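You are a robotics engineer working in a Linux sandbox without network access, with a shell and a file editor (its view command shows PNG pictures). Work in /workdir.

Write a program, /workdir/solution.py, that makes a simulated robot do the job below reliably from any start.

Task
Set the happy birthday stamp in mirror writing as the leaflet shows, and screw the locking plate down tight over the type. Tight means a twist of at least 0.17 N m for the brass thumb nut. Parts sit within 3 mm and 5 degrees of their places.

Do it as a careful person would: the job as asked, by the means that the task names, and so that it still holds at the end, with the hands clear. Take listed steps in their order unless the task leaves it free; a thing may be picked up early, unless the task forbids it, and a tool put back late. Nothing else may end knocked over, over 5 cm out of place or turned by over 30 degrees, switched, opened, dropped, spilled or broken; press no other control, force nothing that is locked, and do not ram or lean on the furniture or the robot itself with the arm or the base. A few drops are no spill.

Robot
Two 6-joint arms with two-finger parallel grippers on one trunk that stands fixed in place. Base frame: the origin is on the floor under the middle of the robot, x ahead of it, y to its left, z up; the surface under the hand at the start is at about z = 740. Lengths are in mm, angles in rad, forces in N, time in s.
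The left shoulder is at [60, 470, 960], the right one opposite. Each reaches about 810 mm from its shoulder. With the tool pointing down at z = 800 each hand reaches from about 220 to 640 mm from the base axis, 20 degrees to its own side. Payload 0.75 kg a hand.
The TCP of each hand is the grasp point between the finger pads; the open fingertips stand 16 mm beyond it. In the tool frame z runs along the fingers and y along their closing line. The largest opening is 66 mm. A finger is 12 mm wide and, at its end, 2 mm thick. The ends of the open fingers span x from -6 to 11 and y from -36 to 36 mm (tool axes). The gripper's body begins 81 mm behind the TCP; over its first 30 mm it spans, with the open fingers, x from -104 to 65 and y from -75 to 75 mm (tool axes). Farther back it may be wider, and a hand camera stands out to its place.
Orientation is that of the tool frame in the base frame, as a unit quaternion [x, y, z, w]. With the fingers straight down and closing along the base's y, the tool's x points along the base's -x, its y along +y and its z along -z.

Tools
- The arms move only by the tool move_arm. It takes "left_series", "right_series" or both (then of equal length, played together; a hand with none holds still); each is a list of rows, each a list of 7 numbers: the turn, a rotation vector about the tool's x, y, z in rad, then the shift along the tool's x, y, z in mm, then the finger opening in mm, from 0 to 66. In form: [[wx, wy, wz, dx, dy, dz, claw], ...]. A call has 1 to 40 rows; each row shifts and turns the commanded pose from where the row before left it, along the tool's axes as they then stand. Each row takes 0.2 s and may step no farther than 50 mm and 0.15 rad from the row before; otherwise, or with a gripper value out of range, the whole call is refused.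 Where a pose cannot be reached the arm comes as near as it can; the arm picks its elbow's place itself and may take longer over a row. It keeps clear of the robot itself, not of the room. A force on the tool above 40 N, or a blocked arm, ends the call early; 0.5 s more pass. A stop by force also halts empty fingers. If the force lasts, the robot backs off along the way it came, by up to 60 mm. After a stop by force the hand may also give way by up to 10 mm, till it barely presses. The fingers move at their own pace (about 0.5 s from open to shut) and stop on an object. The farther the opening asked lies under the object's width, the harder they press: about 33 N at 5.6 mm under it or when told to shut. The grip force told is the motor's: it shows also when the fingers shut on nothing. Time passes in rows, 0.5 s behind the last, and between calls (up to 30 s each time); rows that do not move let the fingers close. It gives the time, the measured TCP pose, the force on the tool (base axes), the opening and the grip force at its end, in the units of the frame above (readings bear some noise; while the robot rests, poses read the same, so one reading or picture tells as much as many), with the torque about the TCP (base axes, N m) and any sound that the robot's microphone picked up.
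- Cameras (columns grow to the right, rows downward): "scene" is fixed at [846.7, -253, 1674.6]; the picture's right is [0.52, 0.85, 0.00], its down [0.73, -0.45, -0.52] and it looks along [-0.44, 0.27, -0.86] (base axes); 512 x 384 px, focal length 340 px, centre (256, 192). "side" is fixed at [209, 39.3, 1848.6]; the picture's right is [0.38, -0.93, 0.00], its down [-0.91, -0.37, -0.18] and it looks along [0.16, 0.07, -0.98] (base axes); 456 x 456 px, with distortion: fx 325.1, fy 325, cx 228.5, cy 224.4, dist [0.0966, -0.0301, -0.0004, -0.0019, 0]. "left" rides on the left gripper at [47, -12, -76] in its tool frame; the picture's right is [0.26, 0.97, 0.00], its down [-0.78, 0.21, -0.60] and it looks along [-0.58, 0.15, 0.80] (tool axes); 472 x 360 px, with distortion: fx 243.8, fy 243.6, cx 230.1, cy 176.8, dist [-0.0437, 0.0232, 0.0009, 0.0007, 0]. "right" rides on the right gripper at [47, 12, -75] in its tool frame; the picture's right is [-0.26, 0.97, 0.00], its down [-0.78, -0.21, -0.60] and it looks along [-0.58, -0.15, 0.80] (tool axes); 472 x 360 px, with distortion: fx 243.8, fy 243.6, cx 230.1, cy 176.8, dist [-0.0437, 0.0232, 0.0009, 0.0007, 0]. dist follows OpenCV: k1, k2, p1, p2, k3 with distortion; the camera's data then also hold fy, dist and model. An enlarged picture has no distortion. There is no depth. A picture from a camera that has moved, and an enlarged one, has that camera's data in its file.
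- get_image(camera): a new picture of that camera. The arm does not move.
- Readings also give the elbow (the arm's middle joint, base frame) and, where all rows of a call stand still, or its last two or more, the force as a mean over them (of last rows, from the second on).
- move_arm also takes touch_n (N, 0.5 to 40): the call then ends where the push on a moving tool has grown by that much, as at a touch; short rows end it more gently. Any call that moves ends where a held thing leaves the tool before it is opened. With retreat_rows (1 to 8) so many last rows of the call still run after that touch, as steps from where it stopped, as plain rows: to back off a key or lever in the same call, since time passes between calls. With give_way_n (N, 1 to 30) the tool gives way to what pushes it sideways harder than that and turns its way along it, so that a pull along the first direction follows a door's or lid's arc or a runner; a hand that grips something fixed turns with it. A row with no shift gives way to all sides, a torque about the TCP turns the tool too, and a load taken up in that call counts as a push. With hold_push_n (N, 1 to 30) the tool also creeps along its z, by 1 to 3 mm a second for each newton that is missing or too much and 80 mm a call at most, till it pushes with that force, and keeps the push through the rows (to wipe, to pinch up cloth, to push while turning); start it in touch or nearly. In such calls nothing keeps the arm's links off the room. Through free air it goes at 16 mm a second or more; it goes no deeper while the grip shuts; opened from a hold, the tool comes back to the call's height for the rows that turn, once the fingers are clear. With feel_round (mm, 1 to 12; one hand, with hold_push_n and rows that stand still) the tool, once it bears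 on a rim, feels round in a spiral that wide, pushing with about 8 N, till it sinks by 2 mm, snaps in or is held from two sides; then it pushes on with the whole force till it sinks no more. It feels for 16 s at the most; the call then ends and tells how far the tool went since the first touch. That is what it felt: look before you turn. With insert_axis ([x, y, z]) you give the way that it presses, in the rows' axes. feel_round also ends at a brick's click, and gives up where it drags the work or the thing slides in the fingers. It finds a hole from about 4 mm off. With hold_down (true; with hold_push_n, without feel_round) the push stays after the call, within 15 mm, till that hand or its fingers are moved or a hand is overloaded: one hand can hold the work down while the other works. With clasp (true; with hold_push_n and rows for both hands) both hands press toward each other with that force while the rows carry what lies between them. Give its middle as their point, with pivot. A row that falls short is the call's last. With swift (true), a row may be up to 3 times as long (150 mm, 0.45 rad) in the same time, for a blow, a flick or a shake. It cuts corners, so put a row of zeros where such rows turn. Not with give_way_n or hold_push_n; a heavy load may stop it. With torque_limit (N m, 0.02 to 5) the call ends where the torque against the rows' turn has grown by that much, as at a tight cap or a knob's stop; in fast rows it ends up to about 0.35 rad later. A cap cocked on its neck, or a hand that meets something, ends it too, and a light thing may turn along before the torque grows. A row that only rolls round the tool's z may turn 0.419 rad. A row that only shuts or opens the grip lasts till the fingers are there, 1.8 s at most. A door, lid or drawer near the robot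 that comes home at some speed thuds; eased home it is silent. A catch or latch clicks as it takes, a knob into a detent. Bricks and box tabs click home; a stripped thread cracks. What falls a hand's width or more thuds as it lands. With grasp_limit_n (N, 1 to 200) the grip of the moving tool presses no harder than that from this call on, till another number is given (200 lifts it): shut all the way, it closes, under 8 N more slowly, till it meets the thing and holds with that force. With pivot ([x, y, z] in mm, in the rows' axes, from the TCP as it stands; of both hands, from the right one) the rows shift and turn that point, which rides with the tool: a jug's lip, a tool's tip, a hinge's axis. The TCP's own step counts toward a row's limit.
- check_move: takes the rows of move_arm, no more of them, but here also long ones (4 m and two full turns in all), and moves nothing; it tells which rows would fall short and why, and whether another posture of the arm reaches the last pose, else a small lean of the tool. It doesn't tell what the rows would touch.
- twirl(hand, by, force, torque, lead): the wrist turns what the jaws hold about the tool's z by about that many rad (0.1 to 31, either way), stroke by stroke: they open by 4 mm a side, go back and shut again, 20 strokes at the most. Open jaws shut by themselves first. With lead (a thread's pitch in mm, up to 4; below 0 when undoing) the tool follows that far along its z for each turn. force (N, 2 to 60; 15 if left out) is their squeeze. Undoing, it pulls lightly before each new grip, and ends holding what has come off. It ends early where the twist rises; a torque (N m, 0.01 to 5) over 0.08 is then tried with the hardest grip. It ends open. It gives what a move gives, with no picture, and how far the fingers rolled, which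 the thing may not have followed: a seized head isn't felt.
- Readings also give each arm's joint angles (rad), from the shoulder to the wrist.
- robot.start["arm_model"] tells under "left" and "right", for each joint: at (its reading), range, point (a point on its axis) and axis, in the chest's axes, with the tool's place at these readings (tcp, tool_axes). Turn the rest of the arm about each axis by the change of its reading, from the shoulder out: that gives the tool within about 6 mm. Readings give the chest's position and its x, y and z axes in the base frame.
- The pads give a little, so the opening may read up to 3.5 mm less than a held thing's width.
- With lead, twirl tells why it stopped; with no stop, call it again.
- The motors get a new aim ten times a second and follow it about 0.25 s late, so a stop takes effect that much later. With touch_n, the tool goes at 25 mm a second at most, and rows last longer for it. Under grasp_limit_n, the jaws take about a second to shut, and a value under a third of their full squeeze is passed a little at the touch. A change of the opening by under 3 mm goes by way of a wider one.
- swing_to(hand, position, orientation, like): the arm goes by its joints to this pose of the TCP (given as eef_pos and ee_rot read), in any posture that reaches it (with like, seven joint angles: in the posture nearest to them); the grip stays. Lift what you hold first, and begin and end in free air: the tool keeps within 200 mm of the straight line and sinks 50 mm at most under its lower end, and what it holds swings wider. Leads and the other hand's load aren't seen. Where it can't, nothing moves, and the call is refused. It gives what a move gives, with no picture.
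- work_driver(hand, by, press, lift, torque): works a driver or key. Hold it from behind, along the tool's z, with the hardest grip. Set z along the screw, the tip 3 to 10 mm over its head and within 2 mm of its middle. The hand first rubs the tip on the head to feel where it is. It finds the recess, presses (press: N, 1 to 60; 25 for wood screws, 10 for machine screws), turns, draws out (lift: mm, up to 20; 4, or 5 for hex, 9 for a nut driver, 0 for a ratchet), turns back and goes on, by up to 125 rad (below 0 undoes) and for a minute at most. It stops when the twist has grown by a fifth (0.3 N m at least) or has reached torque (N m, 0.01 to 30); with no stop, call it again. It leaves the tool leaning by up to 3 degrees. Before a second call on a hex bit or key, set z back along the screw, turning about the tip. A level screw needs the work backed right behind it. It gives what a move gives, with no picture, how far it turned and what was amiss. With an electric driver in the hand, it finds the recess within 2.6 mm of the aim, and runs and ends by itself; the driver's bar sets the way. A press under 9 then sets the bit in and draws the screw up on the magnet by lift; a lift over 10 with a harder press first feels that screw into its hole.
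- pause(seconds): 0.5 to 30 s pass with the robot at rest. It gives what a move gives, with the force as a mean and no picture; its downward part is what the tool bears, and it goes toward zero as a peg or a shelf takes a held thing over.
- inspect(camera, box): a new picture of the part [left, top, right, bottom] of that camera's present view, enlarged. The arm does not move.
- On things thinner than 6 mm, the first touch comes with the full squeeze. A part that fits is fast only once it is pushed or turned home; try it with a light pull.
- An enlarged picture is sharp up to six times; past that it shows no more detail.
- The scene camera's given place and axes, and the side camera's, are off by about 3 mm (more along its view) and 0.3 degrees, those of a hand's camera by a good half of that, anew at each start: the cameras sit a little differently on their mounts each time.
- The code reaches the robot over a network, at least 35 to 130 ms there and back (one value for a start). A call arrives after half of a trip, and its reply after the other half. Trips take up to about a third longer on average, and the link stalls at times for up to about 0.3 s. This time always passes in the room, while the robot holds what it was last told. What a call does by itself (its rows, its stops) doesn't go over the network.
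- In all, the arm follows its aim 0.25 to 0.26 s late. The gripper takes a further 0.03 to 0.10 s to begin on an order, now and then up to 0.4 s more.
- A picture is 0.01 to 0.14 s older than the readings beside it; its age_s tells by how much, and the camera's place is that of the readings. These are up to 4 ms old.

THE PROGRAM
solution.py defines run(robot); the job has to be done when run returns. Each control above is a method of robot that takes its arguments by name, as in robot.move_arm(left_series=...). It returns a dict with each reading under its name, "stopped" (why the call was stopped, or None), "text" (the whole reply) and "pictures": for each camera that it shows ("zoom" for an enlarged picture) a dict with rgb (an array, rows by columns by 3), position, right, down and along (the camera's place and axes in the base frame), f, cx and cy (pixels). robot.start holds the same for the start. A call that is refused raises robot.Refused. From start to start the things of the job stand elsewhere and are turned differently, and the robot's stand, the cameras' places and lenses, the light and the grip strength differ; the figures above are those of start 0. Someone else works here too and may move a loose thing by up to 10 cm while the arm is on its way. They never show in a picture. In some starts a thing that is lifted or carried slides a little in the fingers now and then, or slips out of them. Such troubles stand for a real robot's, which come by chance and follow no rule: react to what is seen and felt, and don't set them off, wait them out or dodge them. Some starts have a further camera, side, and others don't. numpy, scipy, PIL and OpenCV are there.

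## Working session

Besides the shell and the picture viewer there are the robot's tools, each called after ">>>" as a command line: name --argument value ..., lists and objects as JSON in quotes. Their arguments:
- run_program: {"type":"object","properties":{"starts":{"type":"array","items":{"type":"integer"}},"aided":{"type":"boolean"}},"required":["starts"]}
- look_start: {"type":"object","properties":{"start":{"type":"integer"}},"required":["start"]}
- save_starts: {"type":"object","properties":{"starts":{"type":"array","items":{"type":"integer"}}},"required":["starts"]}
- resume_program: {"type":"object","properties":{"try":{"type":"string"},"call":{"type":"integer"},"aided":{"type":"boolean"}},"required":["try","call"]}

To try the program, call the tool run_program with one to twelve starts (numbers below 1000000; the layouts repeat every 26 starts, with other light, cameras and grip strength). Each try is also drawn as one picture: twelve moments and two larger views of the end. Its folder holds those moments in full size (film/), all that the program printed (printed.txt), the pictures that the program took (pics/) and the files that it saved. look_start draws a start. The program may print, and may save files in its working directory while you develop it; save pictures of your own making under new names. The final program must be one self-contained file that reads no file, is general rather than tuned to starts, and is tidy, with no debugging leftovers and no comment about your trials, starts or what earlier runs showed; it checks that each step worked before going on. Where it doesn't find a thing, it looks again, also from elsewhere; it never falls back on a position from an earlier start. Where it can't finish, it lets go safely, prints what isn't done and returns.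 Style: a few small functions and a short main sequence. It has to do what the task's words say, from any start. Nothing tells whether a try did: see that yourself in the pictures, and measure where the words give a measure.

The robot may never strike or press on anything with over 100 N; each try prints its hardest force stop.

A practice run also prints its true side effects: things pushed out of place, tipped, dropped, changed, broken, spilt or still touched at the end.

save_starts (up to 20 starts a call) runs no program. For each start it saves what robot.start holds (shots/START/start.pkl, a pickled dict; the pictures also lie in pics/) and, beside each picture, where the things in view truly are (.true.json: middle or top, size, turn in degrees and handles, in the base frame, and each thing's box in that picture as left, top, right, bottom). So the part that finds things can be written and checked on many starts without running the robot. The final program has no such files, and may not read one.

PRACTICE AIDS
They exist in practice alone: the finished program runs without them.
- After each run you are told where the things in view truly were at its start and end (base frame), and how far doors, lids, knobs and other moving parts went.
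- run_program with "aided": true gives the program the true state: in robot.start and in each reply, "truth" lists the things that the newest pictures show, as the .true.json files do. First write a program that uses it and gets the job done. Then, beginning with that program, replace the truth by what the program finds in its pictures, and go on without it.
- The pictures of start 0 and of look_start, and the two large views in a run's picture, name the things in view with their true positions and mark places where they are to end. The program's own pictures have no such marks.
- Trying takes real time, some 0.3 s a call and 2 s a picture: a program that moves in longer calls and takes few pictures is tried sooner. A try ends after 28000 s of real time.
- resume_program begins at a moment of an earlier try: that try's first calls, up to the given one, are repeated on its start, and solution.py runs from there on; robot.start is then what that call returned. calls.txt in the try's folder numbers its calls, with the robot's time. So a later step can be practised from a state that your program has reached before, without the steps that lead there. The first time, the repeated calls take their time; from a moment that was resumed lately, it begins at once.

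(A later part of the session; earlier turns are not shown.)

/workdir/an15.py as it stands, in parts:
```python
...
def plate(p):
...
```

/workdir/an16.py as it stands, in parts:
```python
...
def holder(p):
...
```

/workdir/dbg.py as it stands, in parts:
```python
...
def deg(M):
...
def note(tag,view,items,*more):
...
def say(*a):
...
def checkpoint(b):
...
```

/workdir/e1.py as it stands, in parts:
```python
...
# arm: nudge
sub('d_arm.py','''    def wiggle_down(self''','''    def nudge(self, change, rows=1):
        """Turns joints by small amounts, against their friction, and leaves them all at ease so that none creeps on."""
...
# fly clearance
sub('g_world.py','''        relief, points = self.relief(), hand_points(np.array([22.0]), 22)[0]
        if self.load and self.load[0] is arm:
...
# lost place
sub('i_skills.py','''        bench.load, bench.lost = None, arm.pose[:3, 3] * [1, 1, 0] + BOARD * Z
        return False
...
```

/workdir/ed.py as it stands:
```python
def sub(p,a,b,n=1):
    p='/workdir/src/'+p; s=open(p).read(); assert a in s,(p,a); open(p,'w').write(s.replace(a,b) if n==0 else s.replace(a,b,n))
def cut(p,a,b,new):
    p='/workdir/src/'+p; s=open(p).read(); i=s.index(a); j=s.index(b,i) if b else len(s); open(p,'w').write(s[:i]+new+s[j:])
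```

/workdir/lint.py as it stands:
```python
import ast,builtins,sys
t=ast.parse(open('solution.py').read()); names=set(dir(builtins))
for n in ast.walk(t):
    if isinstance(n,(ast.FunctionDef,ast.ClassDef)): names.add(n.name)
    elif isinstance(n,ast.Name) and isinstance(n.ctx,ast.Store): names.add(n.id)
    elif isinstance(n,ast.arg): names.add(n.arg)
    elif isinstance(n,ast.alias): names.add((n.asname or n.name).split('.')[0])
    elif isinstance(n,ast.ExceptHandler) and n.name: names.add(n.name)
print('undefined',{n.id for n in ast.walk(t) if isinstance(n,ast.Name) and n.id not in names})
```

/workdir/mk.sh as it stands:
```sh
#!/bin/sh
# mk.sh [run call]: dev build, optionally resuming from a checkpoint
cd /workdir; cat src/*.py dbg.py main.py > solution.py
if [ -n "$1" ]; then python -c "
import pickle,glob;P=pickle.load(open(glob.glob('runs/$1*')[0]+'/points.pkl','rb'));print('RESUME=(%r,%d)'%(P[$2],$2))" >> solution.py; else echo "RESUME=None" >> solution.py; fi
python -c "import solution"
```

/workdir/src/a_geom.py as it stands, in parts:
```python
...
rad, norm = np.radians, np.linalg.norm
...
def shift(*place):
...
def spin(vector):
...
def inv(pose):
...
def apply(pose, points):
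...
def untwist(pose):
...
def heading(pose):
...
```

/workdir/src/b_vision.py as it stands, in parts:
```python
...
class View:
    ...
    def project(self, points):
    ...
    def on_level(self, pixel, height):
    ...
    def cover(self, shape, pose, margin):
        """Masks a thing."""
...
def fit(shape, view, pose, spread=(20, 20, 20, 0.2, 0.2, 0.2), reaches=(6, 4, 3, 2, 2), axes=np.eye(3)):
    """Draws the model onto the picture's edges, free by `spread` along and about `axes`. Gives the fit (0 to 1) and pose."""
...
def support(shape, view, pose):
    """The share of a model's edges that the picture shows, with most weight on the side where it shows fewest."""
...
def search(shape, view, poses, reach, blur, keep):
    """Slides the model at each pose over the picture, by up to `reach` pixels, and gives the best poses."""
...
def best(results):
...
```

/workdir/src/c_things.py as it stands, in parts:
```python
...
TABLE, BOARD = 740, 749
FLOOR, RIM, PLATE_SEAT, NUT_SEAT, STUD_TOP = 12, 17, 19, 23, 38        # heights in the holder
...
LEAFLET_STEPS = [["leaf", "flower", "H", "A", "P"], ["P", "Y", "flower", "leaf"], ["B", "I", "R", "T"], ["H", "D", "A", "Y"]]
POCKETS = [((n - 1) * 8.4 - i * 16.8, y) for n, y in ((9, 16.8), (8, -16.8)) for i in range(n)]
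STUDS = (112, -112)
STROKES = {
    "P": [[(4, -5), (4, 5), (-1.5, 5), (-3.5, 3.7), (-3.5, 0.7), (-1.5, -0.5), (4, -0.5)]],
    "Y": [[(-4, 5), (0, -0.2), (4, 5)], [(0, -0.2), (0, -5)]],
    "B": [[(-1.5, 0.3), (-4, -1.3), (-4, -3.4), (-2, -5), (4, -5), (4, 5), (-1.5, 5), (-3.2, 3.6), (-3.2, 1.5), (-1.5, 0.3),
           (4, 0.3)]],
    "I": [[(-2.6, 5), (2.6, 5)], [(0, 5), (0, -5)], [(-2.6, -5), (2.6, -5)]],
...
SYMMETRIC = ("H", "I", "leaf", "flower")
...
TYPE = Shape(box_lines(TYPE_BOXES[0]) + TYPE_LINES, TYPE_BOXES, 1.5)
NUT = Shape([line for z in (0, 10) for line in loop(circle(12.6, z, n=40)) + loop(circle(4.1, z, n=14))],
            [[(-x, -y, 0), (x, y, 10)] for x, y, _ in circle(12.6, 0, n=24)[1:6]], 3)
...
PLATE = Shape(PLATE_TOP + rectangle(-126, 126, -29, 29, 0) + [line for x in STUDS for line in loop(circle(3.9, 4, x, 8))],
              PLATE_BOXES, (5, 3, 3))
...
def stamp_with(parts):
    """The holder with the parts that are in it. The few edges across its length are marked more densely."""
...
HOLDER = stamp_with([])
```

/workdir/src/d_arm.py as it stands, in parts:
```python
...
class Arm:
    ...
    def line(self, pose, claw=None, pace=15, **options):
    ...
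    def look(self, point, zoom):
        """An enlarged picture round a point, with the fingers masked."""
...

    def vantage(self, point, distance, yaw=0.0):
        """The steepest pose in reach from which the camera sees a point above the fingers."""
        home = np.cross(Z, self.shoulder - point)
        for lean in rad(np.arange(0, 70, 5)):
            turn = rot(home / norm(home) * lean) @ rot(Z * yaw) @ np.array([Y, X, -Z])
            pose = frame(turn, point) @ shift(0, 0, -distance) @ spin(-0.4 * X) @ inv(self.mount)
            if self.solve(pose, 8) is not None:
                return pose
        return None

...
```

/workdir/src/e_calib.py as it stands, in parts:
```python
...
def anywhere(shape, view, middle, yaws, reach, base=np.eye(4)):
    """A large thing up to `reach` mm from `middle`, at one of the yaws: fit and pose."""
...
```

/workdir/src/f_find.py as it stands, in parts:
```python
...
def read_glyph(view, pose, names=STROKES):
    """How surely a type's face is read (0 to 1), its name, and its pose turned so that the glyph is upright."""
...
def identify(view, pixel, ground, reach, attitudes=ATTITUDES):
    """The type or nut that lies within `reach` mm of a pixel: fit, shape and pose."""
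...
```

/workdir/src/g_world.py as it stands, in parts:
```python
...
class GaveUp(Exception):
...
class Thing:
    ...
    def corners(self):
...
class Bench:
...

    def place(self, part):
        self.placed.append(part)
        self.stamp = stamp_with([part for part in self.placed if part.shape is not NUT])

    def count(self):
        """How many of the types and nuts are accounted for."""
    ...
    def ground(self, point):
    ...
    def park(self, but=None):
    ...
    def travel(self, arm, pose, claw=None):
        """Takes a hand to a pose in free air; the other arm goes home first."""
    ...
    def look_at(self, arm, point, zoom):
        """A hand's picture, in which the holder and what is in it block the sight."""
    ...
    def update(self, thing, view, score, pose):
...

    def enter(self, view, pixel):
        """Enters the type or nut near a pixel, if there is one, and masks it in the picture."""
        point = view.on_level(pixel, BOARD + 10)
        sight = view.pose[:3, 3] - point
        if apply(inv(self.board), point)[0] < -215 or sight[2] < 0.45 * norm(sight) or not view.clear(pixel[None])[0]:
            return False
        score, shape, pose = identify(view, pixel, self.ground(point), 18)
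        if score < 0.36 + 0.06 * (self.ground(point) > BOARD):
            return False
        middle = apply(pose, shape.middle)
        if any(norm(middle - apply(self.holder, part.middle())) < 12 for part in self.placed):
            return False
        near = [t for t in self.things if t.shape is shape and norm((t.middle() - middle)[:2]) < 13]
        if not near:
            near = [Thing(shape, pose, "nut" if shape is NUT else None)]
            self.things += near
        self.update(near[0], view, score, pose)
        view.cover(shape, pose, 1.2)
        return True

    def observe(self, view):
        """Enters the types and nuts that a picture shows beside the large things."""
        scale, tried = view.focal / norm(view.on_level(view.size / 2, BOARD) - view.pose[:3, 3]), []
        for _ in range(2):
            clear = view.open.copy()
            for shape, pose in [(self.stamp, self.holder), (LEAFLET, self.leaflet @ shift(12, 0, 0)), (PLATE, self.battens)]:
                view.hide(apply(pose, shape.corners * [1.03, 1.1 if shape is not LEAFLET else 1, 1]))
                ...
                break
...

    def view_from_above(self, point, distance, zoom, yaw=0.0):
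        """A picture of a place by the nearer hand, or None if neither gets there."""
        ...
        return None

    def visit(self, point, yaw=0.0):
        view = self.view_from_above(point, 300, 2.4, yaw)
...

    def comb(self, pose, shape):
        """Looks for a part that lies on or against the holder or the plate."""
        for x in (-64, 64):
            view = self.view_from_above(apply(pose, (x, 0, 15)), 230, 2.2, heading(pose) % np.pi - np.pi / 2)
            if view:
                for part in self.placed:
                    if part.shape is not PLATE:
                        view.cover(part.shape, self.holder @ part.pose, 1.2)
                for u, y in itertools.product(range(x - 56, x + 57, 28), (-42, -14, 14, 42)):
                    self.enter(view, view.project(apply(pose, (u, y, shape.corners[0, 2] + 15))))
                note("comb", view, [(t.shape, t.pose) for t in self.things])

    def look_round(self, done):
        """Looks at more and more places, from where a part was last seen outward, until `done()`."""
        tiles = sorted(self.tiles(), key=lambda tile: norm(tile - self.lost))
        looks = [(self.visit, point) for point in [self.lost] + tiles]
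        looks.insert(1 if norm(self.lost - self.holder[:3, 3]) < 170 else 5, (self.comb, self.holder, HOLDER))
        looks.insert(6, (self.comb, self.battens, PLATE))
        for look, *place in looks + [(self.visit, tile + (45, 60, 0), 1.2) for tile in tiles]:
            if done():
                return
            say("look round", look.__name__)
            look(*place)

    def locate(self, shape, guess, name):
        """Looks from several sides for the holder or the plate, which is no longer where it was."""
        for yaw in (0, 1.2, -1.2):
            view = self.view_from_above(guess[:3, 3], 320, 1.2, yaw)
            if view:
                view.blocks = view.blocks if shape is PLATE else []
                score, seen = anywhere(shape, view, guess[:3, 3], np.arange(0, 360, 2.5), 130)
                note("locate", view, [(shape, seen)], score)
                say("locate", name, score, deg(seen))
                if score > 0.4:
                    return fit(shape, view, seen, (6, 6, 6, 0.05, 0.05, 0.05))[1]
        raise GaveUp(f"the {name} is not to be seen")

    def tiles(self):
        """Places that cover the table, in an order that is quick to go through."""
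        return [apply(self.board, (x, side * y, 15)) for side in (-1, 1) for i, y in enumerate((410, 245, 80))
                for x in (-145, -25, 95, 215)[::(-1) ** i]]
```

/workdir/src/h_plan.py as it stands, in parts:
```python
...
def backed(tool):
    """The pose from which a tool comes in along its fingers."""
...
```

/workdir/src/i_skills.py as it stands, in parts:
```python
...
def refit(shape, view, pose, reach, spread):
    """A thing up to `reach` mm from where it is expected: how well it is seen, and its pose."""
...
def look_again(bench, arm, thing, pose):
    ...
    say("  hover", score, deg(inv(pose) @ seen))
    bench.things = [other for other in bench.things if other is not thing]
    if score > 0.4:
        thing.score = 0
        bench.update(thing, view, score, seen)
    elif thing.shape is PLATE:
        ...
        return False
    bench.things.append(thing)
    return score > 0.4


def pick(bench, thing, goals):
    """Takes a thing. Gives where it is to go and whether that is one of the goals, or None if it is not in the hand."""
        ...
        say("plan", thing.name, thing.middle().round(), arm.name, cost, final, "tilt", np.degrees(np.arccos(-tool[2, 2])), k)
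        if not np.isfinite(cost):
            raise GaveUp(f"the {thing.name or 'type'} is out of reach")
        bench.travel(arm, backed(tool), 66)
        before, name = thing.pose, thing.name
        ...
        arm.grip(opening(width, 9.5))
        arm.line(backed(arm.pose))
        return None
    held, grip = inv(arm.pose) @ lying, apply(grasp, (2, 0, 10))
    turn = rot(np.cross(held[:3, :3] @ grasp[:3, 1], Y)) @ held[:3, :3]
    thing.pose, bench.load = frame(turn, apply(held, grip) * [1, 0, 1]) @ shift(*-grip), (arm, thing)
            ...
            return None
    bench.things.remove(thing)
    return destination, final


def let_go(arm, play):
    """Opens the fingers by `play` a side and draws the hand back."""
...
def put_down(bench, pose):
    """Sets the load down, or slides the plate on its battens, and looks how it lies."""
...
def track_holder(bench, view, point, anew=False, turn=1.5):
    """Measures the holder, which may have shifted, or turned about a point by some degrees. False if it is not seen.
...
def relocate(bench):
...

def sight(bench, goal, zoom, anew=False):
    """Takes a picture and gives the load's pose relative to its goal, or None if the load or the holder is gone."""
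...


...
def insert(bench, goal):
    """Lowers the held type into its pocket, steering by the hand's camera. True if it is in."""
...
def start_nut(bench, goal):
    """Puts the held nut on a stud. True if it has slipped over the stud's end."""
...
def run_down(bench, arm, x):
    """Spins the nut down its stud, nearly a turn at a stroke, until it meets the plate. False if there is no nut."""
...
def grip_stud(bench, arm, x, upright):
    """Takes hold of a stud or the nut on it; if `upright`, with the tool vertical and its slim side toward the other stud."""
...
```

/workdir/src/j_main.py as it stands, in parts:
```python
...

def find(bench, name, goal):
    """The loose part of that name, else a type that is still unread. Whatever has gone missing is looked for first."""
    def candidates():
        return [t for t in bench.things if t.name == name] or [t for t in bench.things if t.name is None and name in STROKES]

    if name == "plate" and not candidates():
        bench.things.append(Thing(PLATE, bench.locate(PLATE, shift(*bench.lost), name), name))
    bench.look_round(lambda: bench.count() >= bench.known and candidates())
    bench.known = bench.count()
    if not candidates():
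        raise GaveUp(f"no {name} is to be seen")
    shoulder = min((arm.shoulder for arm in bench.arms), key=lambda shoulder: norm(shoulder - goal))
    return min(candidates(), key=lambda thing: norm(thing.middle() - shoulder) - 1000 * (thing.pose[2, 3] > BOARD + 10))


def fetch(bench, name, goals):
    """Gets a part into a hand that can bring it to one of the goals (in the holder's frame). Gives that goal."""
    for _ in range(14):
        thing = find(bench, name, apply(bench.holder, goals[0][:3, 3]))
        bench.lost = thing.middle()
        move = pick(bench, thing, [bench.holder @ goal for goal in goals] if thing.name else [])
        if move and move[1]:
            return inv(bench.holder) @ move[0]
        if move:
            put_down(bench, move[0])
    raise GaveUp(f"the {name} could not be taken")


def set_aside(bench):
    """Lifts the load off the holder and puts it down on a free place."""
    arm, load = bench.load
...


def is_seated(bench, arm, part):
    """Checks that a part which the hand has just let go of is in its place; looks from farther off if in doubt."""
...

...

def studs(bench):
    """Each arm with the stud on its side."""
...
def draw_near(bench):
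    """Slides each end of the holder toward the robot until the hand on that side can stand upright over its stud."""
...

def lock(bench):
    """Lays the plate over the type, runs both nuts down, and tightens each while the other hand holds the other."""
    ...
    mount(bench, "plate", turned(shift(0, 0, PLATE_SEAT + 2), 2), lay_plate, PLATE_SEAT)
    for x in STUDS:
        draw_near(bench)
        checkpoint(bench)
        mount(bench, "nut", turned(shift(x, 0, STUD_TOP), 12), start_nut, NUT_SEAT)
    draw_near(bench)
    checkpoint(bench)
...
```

View /workdir/v/a.png

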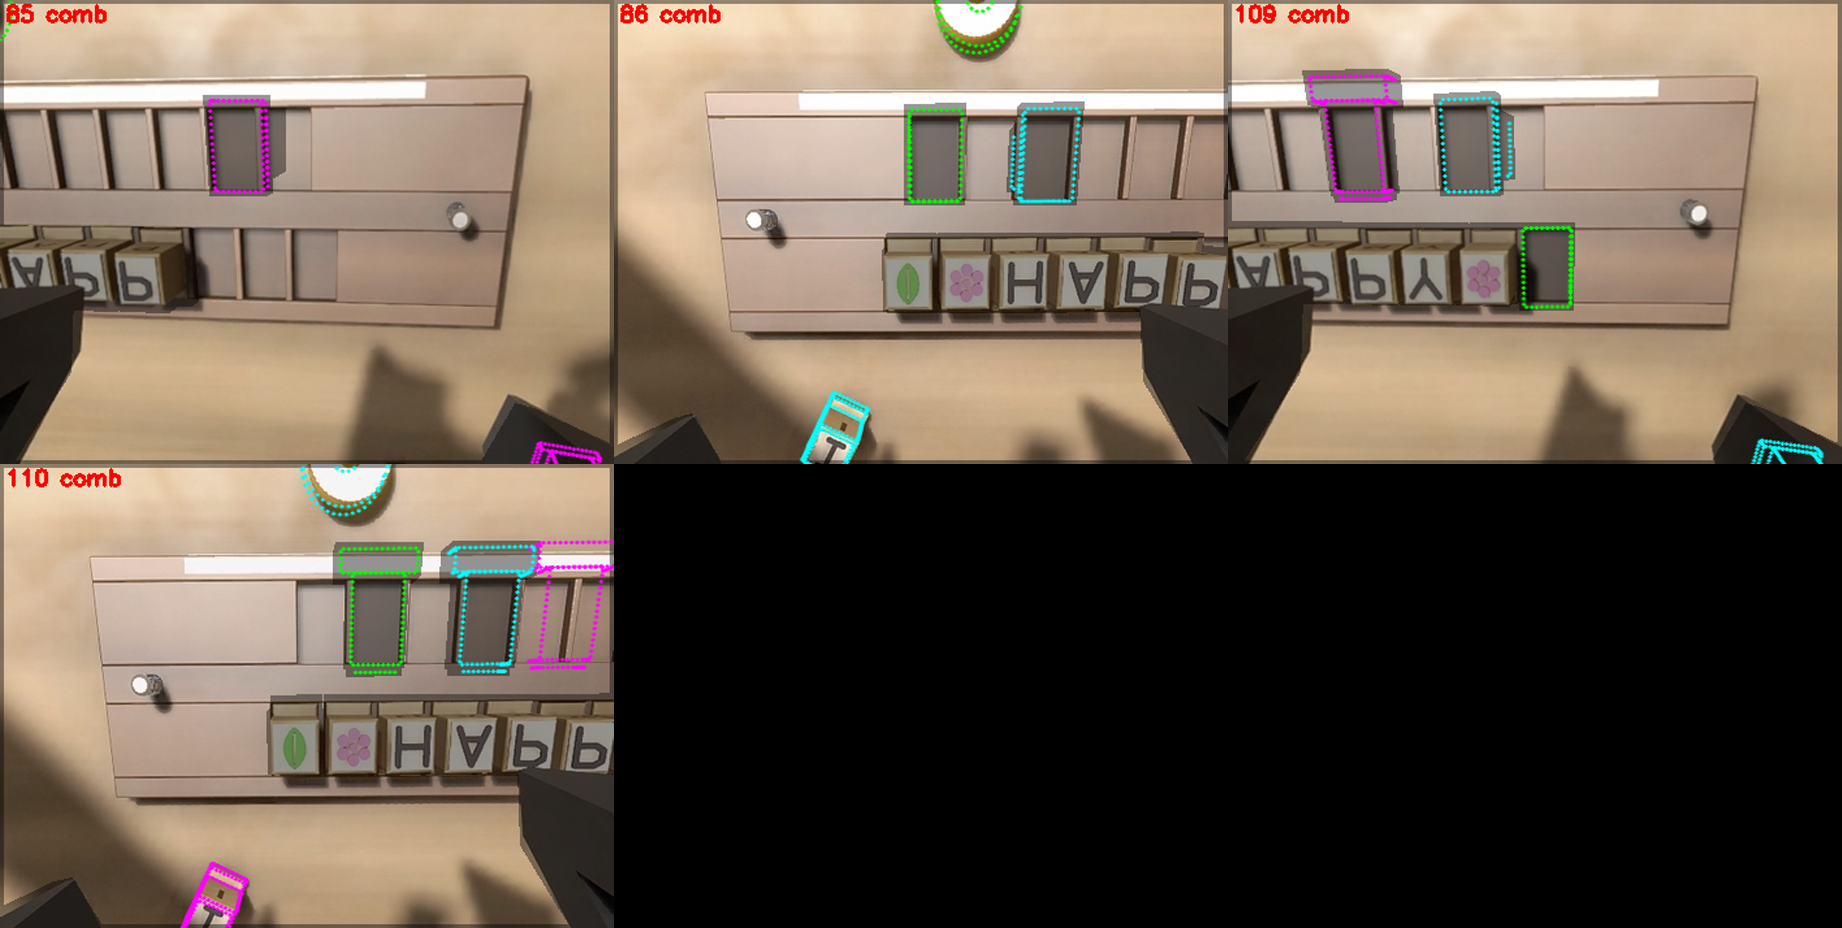

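```bash
cd /workdir; cat > e2.py <<'EOF'
from ed import *
sub('d_arm.py','''    def vantage(self, point, distance, yaw=0.0):
        """The steepest pose in reach from which the camera sees a point above the fingers."""
        home = np.cross(Z, self.shoulder - point)
        for lean in rad(np.arange(0, 70, 5)):''','''    def vantage(self, point, distance, yaw=0.0, slant=0):
        """The steepest pose in reach, from `slant` degrees on, from which the camera sees a point above the fingers."""
        home = np.cross(Z, self.shoulder - point)
        for lean in rad(np.arange(slant, 70, 5)):''')
cut('g_world.py','    def enter(self','    def observe','''    def enter(self, view, pixel, witness=None):
        """Enters the type or nut near a pixel, if there is one and the `witness` picture agrees, and masks it."""
        point = view.on_level(pixel, BOARD + 10)
        sight = view.pose[:3, 3] - point
        if apply(inv(self.board), point)[0] < -215 or sight[2] < 0.45 * norm(sight) or not view.clear(pixel[None])[0]:
            return False
        score, shape, pose = identify(view, pixel, self.ground(point), 18)
        if score > 0.36 and witness:
            lowest = min(apply(pose, shape.corners), key=lambda corner: corner[2])
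            ray, sunk = view.pose[:3, 3] - pose[:3, 3], self.ground(lowest) - lowest[2]
            poses = [shift(*ray / ray[2] * (sunk + up)) @ pose for up in range(-4, 31, 2)]
            poses = [fit(shape, witness, p, (1, 1, 1, 0.03, 0.03, 0.03), (3, 2, 2))[1] for p in search(shape, witness, poses, 4, 3, 3)]
            say("  witness", score, best((support(shape, witness, p), p) for p in poses)[0], apply(inv(self.holder) @ pose, shape.middle), pose[2, 2])
            score, pose = best((support(shape, witness, p), p) for p in poses)
        if score < 0.36 or not witness and self.ground(apply(pose, shape.middle)) > BOARD and read_glyph(view, pose)[0] < 0.62:
            return False
        middle = apply(pose, shape.middle)
        if any(norm(middle - apply(self.holder, part.middle())) < 12 for part in self.placed):
            return False
        near = [t for t in self.things if t.shape is shape and norm((t.middle() - middle)[:2]) < 13]
        if not near:
            near = [Thing(shape, pose, "nut" if shape is NUT else None)]
            self.things += near
        self.update(near[0], view, score, pose)
        view.cover(shape, pose, 1.2)
        return True

''')
cut('g_world.py','    def view_from_above','    def visit','''    def view_from_above(self, point, distance, zoom, yaw=0.0, slant=0):
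        """A picture of a place by the nearer hand, or None if neither gets there."""
        for arm in sorted(self.arms, key=lambda arm: norm(arm.shoulder - point)):
            pose = arm.vantage(point, distance, yaw, slant)
            if pose is not None:
                self.travel(arm, pose, None if self.load else 66)
                return self.look_at(arm, point, zoom)
        return None

''')
cut('g_world.py','    def comb(self','    def tiles','''    def comb(self, pose, shape):
        """Looks for a part that lies on or against the holder or the plate."""
        for x in (-64, 64):
            point, yaw = apply(pose, (x, 0, 15)), heading(pose) % np.pi - np.pi / 2
            views = [self.view_from_above(point, 230, 2.2, yaw, slant) for slant in (0, 28)]
            if all(views):
                for view, part in itertools.product(views, self.placed):
                    if part.shape is not PLATE:
                        view.cover(part.shape, self.holder @ part.pose, 1.2)
                for u, y in itertools.product(range(x - 56, x + 57, 28), (-42, -14, 14, 42)):
                    self.enter(views[0], views[0].project(apply(pose, (u, y, shape.corners[0, 2] + 15))), views[1])
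                for view in views:
                    note("comb", view, [(t.shape, t.pose) for t in self.things])

    def look_round(self, done):
        """Looks at more and more places, from where a part was last seen outward, until `done()`."""
        lost = np.r_[self.lost[:2], BOARD + 15]
        tiles = sorted(self.tiles(), key=lambda tile: norm(tile - lost))
        looks = [(self.visit, point) for point in [lost] + tiles]
        looks.insert(1 if self.ground(lost) > BOARD else 6, (self.comb, self.holder, HOLDER))
        looks.insert(8, (self.comb, self.battens, PLATE))
        for look, *place in looks + [(self.visit, tile + (45, 60, 0), 1.2) for tile in tiles]:
            if done():
                return
            say("look round", look.__name__)
            look(*place)

    def locate(self, shape, guess, name):
        """Looks from several sides for the holder or the plate, which is no longer where it was."""
        for yaw, span in ((0, 40), (1.2, 180), (-1.2, 180)):
            view = self.view_from_above(np.r_[guess[:2, 3], BOARD + 15], 320, 1.2, yaw)
            if view:
                view.blocks, heights = (view.blocks, (8, 0, PLATE_SEAT, 44)) if shape is PLATE else ([], (0,))
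                yaws = np.degrees(heading(guess)) + np.arange(-span, span, 2.5)
                score, seen = best(anywhere(shape, view, np.r_[guess[:2, 3], BOARD + up], yaws, 130) for up in heights)
                note("locate", view, [(shape, seen)], score)
                say("locate", name, score, deg(seen))
                if score > 0.4:
                    return fit(shape, view, seen, (6, 6, 6, 0.05, 0.05, 0.05))[1]
        raise GaveUp(f"the {name} is not to be seen")

''')
sub('g_world.py','''    def place(self, part):
        self.placed.append(part)
        self.stamp = stamp_with([part for part in self.placed if part.shape is not NUT])
''','''    def place(self, parts):
        self.placed, self.stamp = parts, stamp_with([part for part in parts if part.shape is not NUT])
''')
# look_again
sub('i_skills.py','''    bench.things = [other for other in bench.things if other is not thing]
    if score > 0.4:
''','''    bench.things = [other for other in bench.things if other is not thing]
    there = score > 0.35 or thing.shape is TYPE and score > 0.15 and read_glyph(view, seen)[0] > 0.62
    if there:
''')
sub('i_skills.py','''    bench.things.append(thing)
    return score > 0.4''','''    bench.things.append(thing)
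    return there''')
sub('i_skills.py','''        if not np.isfinite(cost):
            raise GaveUp(f"the {thing.name or 'type'} is out of reach")
''','''        if not np.isfinite(cost):
            raise GaveUp(f"the {thing.name or 'type'} is out of reach")
''')
sub('i_skills.py','''def sight(bench''','''def view_holder(bench, x, slant=0):
    """Measures the holder afresh in a picture from above of the place `x` along it, and gives that picture."""
    for _ in range(3):
        point = apply(bench.holder, (x, 0, 30))
        view = bench.view_from_above(point, 190, 1.5, heading(bench.holder) % np.pi - np.pi / 2, slant)
        if view:
            blocks, view.blocks = view.blocks, []
            seen, view.blocks = track_holder(bench, view, point, True, 6), [(bench.holder, bench.stamp.boxes)]
            note("above", view, [(bench.stamp, bench.holder)])
            if seen:
                return view
        relocate(bench)
    raise GaveUp("the holder is not to be seen")


def sight(bench''')
sub('i_skills.py','''            blocks, view.blocks = view.blocks, []
            seen, view.blocks = track_holder(bench, view, point, True, 6), [(bench.holder, bench.stamp.boxes)]
''','''            view.blocks = []
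            seen = track_holder(bench, view, point, True, 6)
            view.blocks = [(bench.holder, bench.stamp.boxes)]
''')
cut('j_main.py','def is_seated','def studs','''def sits(bench, view, part):
    """Whether a picture shows a part in its place in the holder."""
    place = bench.holder @ part.pose
    score, seen = refit(part.shape, view, place, 3, (3, 3, 3, 0.03, 0.03, 0.03))
    sure, name, turned = read_glyph(view, seen) if part.shape is TYPE else (0, None, seen)
    offset = untwist(inv(place) @ (turned if sure > 0.62 else seen))
    say("SET", part.name, score, deg(inv(place) @ seen), sure, name)
    clear = name == part.name if sure > 0.62 else score > (0.5 if part.shape is PLATE else 0.35)
    return clear and norm(offset[:3]) < 3.3 and norm(offset[3:]) < 0.08


def is_seated(bench, arm, part):
    """Checks that a part which the hand has just let go of is in its place; looks from farther off if in doubt."""
    point = apply(bench.holder, part.middle())
    view = arm.look(point, 1.2)
    view.blocks = [(bench.holder @ part.pose, part.shape.boxes)]
    track_holder(bench, view, point)
    view.blocks = [(bench.holder, bench.stamp.boxes)]
    note("set", view, [(part.shape, bench.holder @ part.pose)])
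    return sits(bench, view, part) or sits(bench, view_holder(bench, part.pose[0, 3]), part)


def mount(bench, name, goals, lower, seat):
    """Brings a part over one of its goals and `lower`s it there; it is to end at the height `seat`."""
    for _ in range(5):
        goal = fetch(bench, name, goals)
        arm, load = bench.load
        if lower(bench, goal):
            part, bench.load = Thing(load.shape, shift(*goal[:2, 3], seat), name), None
            let_go(arm, 5.5)
            if is_seated(bench, arm, part):
                return bench.place(bench.placed + [part])
        elif bench.load:
            set_aside(bench)
    raise GaveUp(f"the {name} would not go into its place")


def turned(pose, count):
    return [pose @ spin(Z * 2 * np.pi * k / count) for k in range(count)]


def proofread(bench):
    """Strikes off the types that do not stand in their pockets. True if there are none."""
    doubtful = [part for part in bench.placed if part.shape is TYPE]
    for slant, x in itertools.product((0, 20), (-36, 36)):
        near = [part for part in doubtful if abs(part.pose[0, 3] - x) < 40]
        if near:
            view = view_holder(bench, x, slant)
            doubtful = [part for part in doubtful if part not in near or not sits(bench, view, part)]
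    bench.place([part for part in bench.placed if part not in doubtful])
    bench.lost = bench.holder[:3, 3]
    return not doubtful


def set_types(bench):
    """Fills the pockets in the leaflet's order, each step from the middle outward, until all types stand right."""
    for _ in range(4):
        pockets = iter(POCKETS)
        for step in LEAFLET_STEPS:
            for name, pocket in sorted(zip(step, pockets), key=lambda pair: abs(pair[1][0])):
                if not any(norm(part.pose[:2, 3] - pocket) < 1 for part in bench.placed):
                    checkpoint(bench)
                    mount(bench, name, turned(shift(*pocket, FLOOR), 2 if name in SYMMETRIC else 1), insert, FLOOR)
        if proofread(bench):
            return
    raise GaveUp("not all types stand in their pockets")


''')
sub('j_main.py','''def lock(bench):''','''def has_nut(bench, x):
    view = view_holder(bench, x)
    view.blocks, stud = [], bench.holder @ shift(x, 0, NUT_SEAT + 5)
    score, nut = refit(NUT, view, stud, 5, (3, 3, 5, 0.02, 0.02, 0.01))
    say("has nut", score, deg(inv(stud) @ nut))
    return score > 0.35 and norm((nut - stud)[:2, 3]) < 5


def screw_on(bench, x):
    """Gets a nut onto the stud at `x` and runs it down to the plate."""
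    for attempt in range(6):
        draw_near(bench)
        checkpoint(bench)
        if attempt and has_nut(bench, x):
            arm = next(arm for arm, stud in studs(bench) if stud == x)
            bench.park(arm)
            grip_stud(bench, arm, x, True)
        elif start_nut(bench, fetch(bench, "nut", turned(shift(x, 0, STUD_TOP), 12))):
            arm, bench.load = bench.load[0], None
        else:
            if bench.load:
                set_aside(bench)
            continue
        done = run_down(bench, arm, x)
        let_go(arm, 5.5)
        if done:
            return bench.place(bench.placed + [Thing(NUT, shift(x, 0, NUT_SEAT), "nut")])
    raise GaveUp("a nut would not go onto its stud")


def lock(bench):''')
sub('j_main.py','''    for x in STUDS:
        draw_near(bench)
        checkpoint(bench)
        mount(bench, "nut", turned(shift(x, 0, STUD_TOP), 12), start_nut, NUT_SEAT)
''','''    for x in STUDS:
        screw_on(bench, x)
''')
EOF
python e2.py; ./mk.sh; python lint.py 2>&1 | tail
```

```text
undefined set()
```

```bash
cd /workdir; cat > e3.py <<'EOF'
from ed import *
sub('i_skills.py','''            raise GaveUp(f"the {thing.name or 'type'} is out of reach")
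''','''            bench.things.remove(thing)
            return None
''')
sub('i_skills.py','''        arm.line(backed(arm.pose))
        return None
    held''','''        arm.line(backed(arm.pose))
        bench.things.remove(thing)
        return None
    held''')
cut('j_main.py','def find(','def set_aside','''def find(bench, name, goal):
    """The loose part of that name, else a type that is still unread; but first whatever lies on the holder or is missing."""
    def candidates():
        return ([t for t in bench.things if t.shape is not PLATE and bench.ground(t.middle()) > BOARD]
                or [t for t in bench.things if t.name == name] or [t for t in bench.things if t.name is None and name in STROKES])

    if name == "plate" and not any(thing.shape is PLATE for thing in bench.things):
        bench.things.append(Thing(PLATE, bench.locate(PLATE, shift(*bench.lost), name), name))
    bench.look_round(lambda: bench.count() >= bench.known and candidates())
    bench.known = bench.count()
    if not candidates():
        raise GaveUp(f"no {name} is to be seen")
    shoulder = min((arm.shoulder for arm in bench.arms), key=lambda shoulder: norm(shoulder - goal))
    return min(candidates(), key=lambda thing: norm(thing.middle() - shoulder))


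def fetch(bench, name, goals):
    """Gets a part into a hand that can bring it to one of the goals (in the holder's frame). Gives that goal."""
    for _ in range(14):
        thing = find(bench, name, apply(bench.holder, goals[0][:3, 3]))
        bench.lost = thing.middle()
        move = pick(bench, thing, [bench.holder @ goal for goal in goals if thing.name == name])
        if move and move[1]:
            return inv(bench.holder) @ move[0]
        if move:
            put_down(bench, move[0])
    raise GaveUp(f"the {name} could not be taken")


''')
sub('j_main.py','''        elif bench.load:
            set_aside(bench)
    raise GaveUp(f"the {name} would not go into its place")
''','''        elif bench.load:
            set_aside(bench)
        if load.shape is TYPE and bench.ground(bench.lost) > BOARD:
            proofread(bench)
    raise GaveUp(f"the {name} would not go into its place")
''')
sub('j_main.py','''    bench.lost = bench.holder[:3, 3]
    return not doubtful''','''    bench.lost = apply(bench.holder, doubtful[0].middle()) if doubtful else bench.lost
    return not doubtful''')
EOF
python e3.py; ./mk.sh; python lint.py
```

```text
undefined set()
```

>>> run_program --starts '[1,15,12,7]'

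```text
start 1: the program ran to its end; ended at 1571 s after 917 calls; force stops 0; side effects: none; picture: runs/031_start1/film.png
truly, at the start (base frame, mm): greeting stamp holder middle [510.0, 35.0, 768.0], turned -90.0 degrees; leaf type middle [623.0, 234.0, 766.0], turned 100.0 degrees; flower type middle [640.0, 299.0, 766.0], turned -125.0 degrees; letter h type middle [581.0, 172.0, 766.0], turned -47.0 degrees; letter a type middle [520.0, 199.0, 766.0], turned 73.0 degrees; letter p type middle [422.0, 117.0, 766.0], turned 57.0 degrees; letter p type middle [356.0, 136.0, 757.0], turned -178.0 degrees; letter y type middle [421.0, 78.0, 766.0], turned -133.0 degrees; flower type middle [587.0, 275.0, 766.0], turned -27.0 degrees; leaf type middle [583.0, -27.0, 766.0], turned 102.0 degrees; letter b type middle [611.0, -349.0, 757.0], turned 178.0 degrees; letter i type middle [639.0, -238.0, 766.0], turned -131.0 degrees; letter r type middle [458.0, 436.0, 757.0], turned -43.0 degrees; letter t type middle [400.0, -232.0, 766.0], turned -40.0 degrees; letter h type middle [429.0, -114.0, 766.0], turned 119.0 degrees; letter d type middle [725.0, 298.0, 747.0], turned 38.0 degrees
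truly, at the end (base frame, mm): greeting stamp holder middle [477.0, 63.0, 768.0], turned -105.0 degrees; leaf type middle [512.0, 124.0, 778.0], turned 75.0 degrees; flower type middle [507.0, 107.0, 778.0], turned 75.0 degrees; letter h type middle [485.0, 25.0, 778.0], turned 75.0 degrees; letter a type middle [490.0, 42.0, 778.0], turned -105.0 degrees; letter p type middle [498.0, 74.0, 778.0], turned -105.0 degrees; letter p type middle [494.0, 58.0, 778.0], turned -105.0 degrees; letter y type middle [503.0, 91.0, 778.0], turned -105.0 degrees; flower type middle [481.0, 9.0, 778.0], turned 75.0 degrees; leaf type middle [476.0, -7.0, 778.0], turned 75.0 degrees; letter b type middle [446.0, 10.0, 778.0], turned -105.0 degrees; letter i type middle [450.0, 26.0, 778.0], turned -105.0 degrees; letter r type middle [455.0, 43.0, 778.0], turned -105.0 degrees; letter t type middle [459.0, 59.0, 778.0], turned -105.0 degrees; letter h type middle [464.0, 75.0, 778.0], turned 75.0 degrees; letter d type middle [468.0, 92.0, 778.0], turned -105.0 degrees
DONE
cpu 213 t 1570.7

start 15: the program ran to its end; ended at 1433 s after 791 calls; force stops 0; side effects: none; picture: runs/031_start15/film.png
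truly, at the start (base frame, mm): greeting stamp holder middle [482.0, 100.0, 768.0], turned 88.0 degrees; leaf type middle [380.0, 319.0, 766.0], turned 57.0 degrees; flower type middle [347.0, 197.0, 766.0], turned 89.0 degrees; letter h type middle [300.0, 71.0, 757.0], turned -144.0 degrees; letter a type middle [391.0, 204.0, 766.0], turned -114.0 degrees; letter p type middle [363.0, -74.0, 766.0], turned -115.0 degrees; letter p type middle [617.0, 354.0, 757.0], turned -73.0 degrees; letter y type middle [632.0, -197.0, 766.0], turned -125.0 degrees; flower type middle [365.0, 104.0, 766.0], turned -69.0 degrees; leaf type middle [532.0, 402.0, 757.0], turned 153.0 degrees; letter b type middle [615.0, -273.0, 766.0], turned -11.0 degrees; letter i type middle [430.0, -351.0, 766.0], turned 71.0 degrees; letter r type middle [403.0, 396.0, 757.0], turned 15.0 degrees; letter t type middle [304.0, -82.0, 757.0], turned -165.0 degrees; letter h type middle [571.0, -326.0, 766.0], turned -92.0 degrees; letter d type middle [558.0, 203.0, 766.0], turned 76.0 degrees
truly, at the end (base frame, mm): greeting stamp holder middle [427.0, 103.0, 768.0], turned 70.0 degrees; leaf type middle [433.0, 172.0, 778.0], turned 70.0 degrees; flower type middle [428.0, 156.0, 778.0], turned 70.0 degrees; letter h type middle [422.0, 140.0, 778.0], turned 70.0 degrees; letter a type middle [416.0, 124.0, 778.0], turned 70.0 degrees; letter p type middle [405.0, 92.0, 778.0], turned 70.0 degrees; letter p type middle [410.0, 108.0, 778.0], turned 70.0 degrees; letter y type middle [399.0, 76.0, 778.0], turned 70.0 degrees; flower type middle [393.0, 61.0, 778.0], turned 70.0 degrees; leaf type middle [387.0, 45.0, 778.0], turned -110.0 degrees; letter b type middle [463.0, 153.0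, 778.0], turned 70.0 degrees; letter i type middle [457.0, 137.0, 778.0], turned 70.0 degrees; letter r type middle [451.0, 121.0, 778.0], turned 70.0 degrees; letter t type middle [445.0, 105.0, 778.0], turned 70.0 degrees; letter h type middle [439.0, 89.0, 778.0], turned -110.0 degrees; letter d type middle [434.0, 73.0, 778.0], turned 70.0 degrees
DONE
cpu 202 t 1433.3

start 12: the program ran to its end; ended at 1073 s after 508 calls; force stops 2, the hardest at 46 N; side effects: none; picture: runs/031_start12/film.png
truly, at the start (base frame, mm): greeting stamp holder middle [416.0, -36.0, 768.0], turned -40.0 degrees; leaf type middle [335.0, 193.0, 766.0], turned 137.0 degrees; flower type middle [382.0, 170.0, 766.0], turned -16.0 degrees; letter h type middle [583.0, 297.0, 766.0], turned -108.0 degrees; letter a type middle [420.0, 317.0, 766.0], turned -71.0 degrees; letter p type middle [606.0, -235.0, 766.0], turned 129.0 degrees; letter p type middle [506.0, 320.0, 766.0], turned 100.0 degrees; letter y type middle [627.0, -180.0, 766.0], turned -152.0 degrees; flower type middle [629.0, 249.0, 766.0], turned 162.0 degrees; leaf type middle [586.0, 143.0, 766.0], turned -154.0 degrees; letter b type middle [332.0, -258.0, 766.0], turned 147.0 degrees; letter i type middle [394.0, -193.0, 766.0], turned 74.0 degrees; letter r type middle [633.0, 158.0, 766.0], turned 79.0 degrees; letter t type middle [496.0, -337.0, 766.0], turned -145.0 degrees; letter h type middle [517.0, -277.0, 766.0], turned 99.0 degrees; letter d type middle [557.0, 337.0, 757.0], turned 112.0 degrees
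truly, at the end (base frame, mm): greeting stamp holder middle [413.0, -36.0, 768.0], turned -38.0 degrees; leaf type middle [477.0, -64.0, 778.0], turned 143.0 degrees; flower type middle [464.0, -54.0, 778.0], turned 142.0 degrees; letter h type middle [397.0, -44.0, 778.0], turned 142.0 degrees; letter a type middle [369.0, -23.0, 778.0], turned -38.0 degrees; letter p type middle [424.0, -22.0, 778.0], turned -38.0 degrees; letter p type middle [410.0, -12.0, 778.0], turned -38.0 degrees; letter y type middle [356.0, -12.0, 778.0], turned -38.0 degrees; flower type middle [384.0, 9.0, 778.0], turned 142.0 degrees; leaf type middle [370.0, 20.0, 778.0], turned 142.0 degrees; letter b type middle [450.0, -85.0, 778.0], turned -38.0 degrees; letter i type middle [421.0, -99.0, 766.0], turned -38.0 degrees; letter r type middle [423.0, -64.0, 778.0], turned -38.0 degrees; letter t type middle [410.0, -54.0, 778.0], turned -38.0 degrees; letter h type middle [450.0, -43.0, 778.0], turned -38.0 degrees; letter d type middle [383.0, -34.0, 778.0], turned -38.0 degrees
GAVEUP the I could not be taken
cpu 289 t 1073.5

start 7: the program ran to its end; ended at 2245 s after 1005 calls; force stops 0; side effects: none; picture: runs/031_start7/film.png
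truly, at the start (base frame, mm): greeting stamp holder middle [397.0, -36.0, 768.0], turned -101.0 degrees; leaf type middle [423.0, 270.0, 766.0], turned -135.0 degrees; flower type middle [458.0, 196.0, 766.0], turned -76.0 degrees; letter h type middle [317.0, 210.0, 757.0], turned -175.0 degrees; letter a type middle [329.0, 362.0, 757.0], turned -133.0 degrees; letter p type middle [548.0, -194.0, 766.0], turned -5.0 degrees; letter p type middle [436.0, 355.0, 747.0], turned -174.0 degrees; letter y type middle [527.0, 7.0, 766.0], turned -95.0 degrees; flower type middle [300.0, 81.0, 757.0], turned 43.0 degrees; leaf type middle [601.0, 223.0, 766.0], turned -50.0 degrees; letter b type middle [449.0, -341.0, 766.0], turned -23.0 degrees; letter i type middle [452.0, -232.0, 766.0], turned 127.0 degrees; letter r type middle [591.0, 286.0, 766.0], turned -21.0 degrees; letter t type middle [515.0, -142.0, 766.0], turned -178.0 degrees; letter h type middle [504.0, -390.0, 757.0], turned 12.0 degrees; letter d type middle [684.0, 259.0, 747.0], turned 51.0 degrees
truly, at the end (base frame, mm): greeting stamp holder middle [386.0, -44.0, 768.0], turned -102.0 degrees; leaf type middle [389.0, -115.0, 778.0], turned 78.0 degrees; flower type middle [412.0, 2.0, 778.0], turned -102.0 degrees; letter h type middle [371.0, -32.0, 778.0], turned 78.0 degrees; letter a type middle [378.0, 1.0, 778.0], turned -102.0 degrees; letter p type middle [402.0, -48.0, 778.0], turned -101.0 degrees; letter p type middle [406.0, -31.0, 778.0], turned -102.0 degrees; letter y type middle [381.0, 18.0, 778.0], turned -102.0 degrees; flower type middle [392.0, -98.0, 778.0], turned 78.0 degrees; leaf type middle [416.0, 18.0, 778.0], turned -102.0 degrees; letter b type middle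 [357.0, -99.0, 778.0], turned -102.0 degrees; letter i type middle [361.0, -83.0, 778.0], turned -102.0 degrees; letter r type middle [364.0, -65.0, 778.0], turned -102.0 degrees; letter t type middle [367.0, -49.0, 778.0], turned -102.0 degrees; letter h type middle [395.0, -81.0, 778.0], turned 78.0 degrees; letter d type middle [374.0, -16.0, 778.0], turned -102.0 degrees
GAVEUP no nut is to be seen
cpu 635 t 2244.6
```

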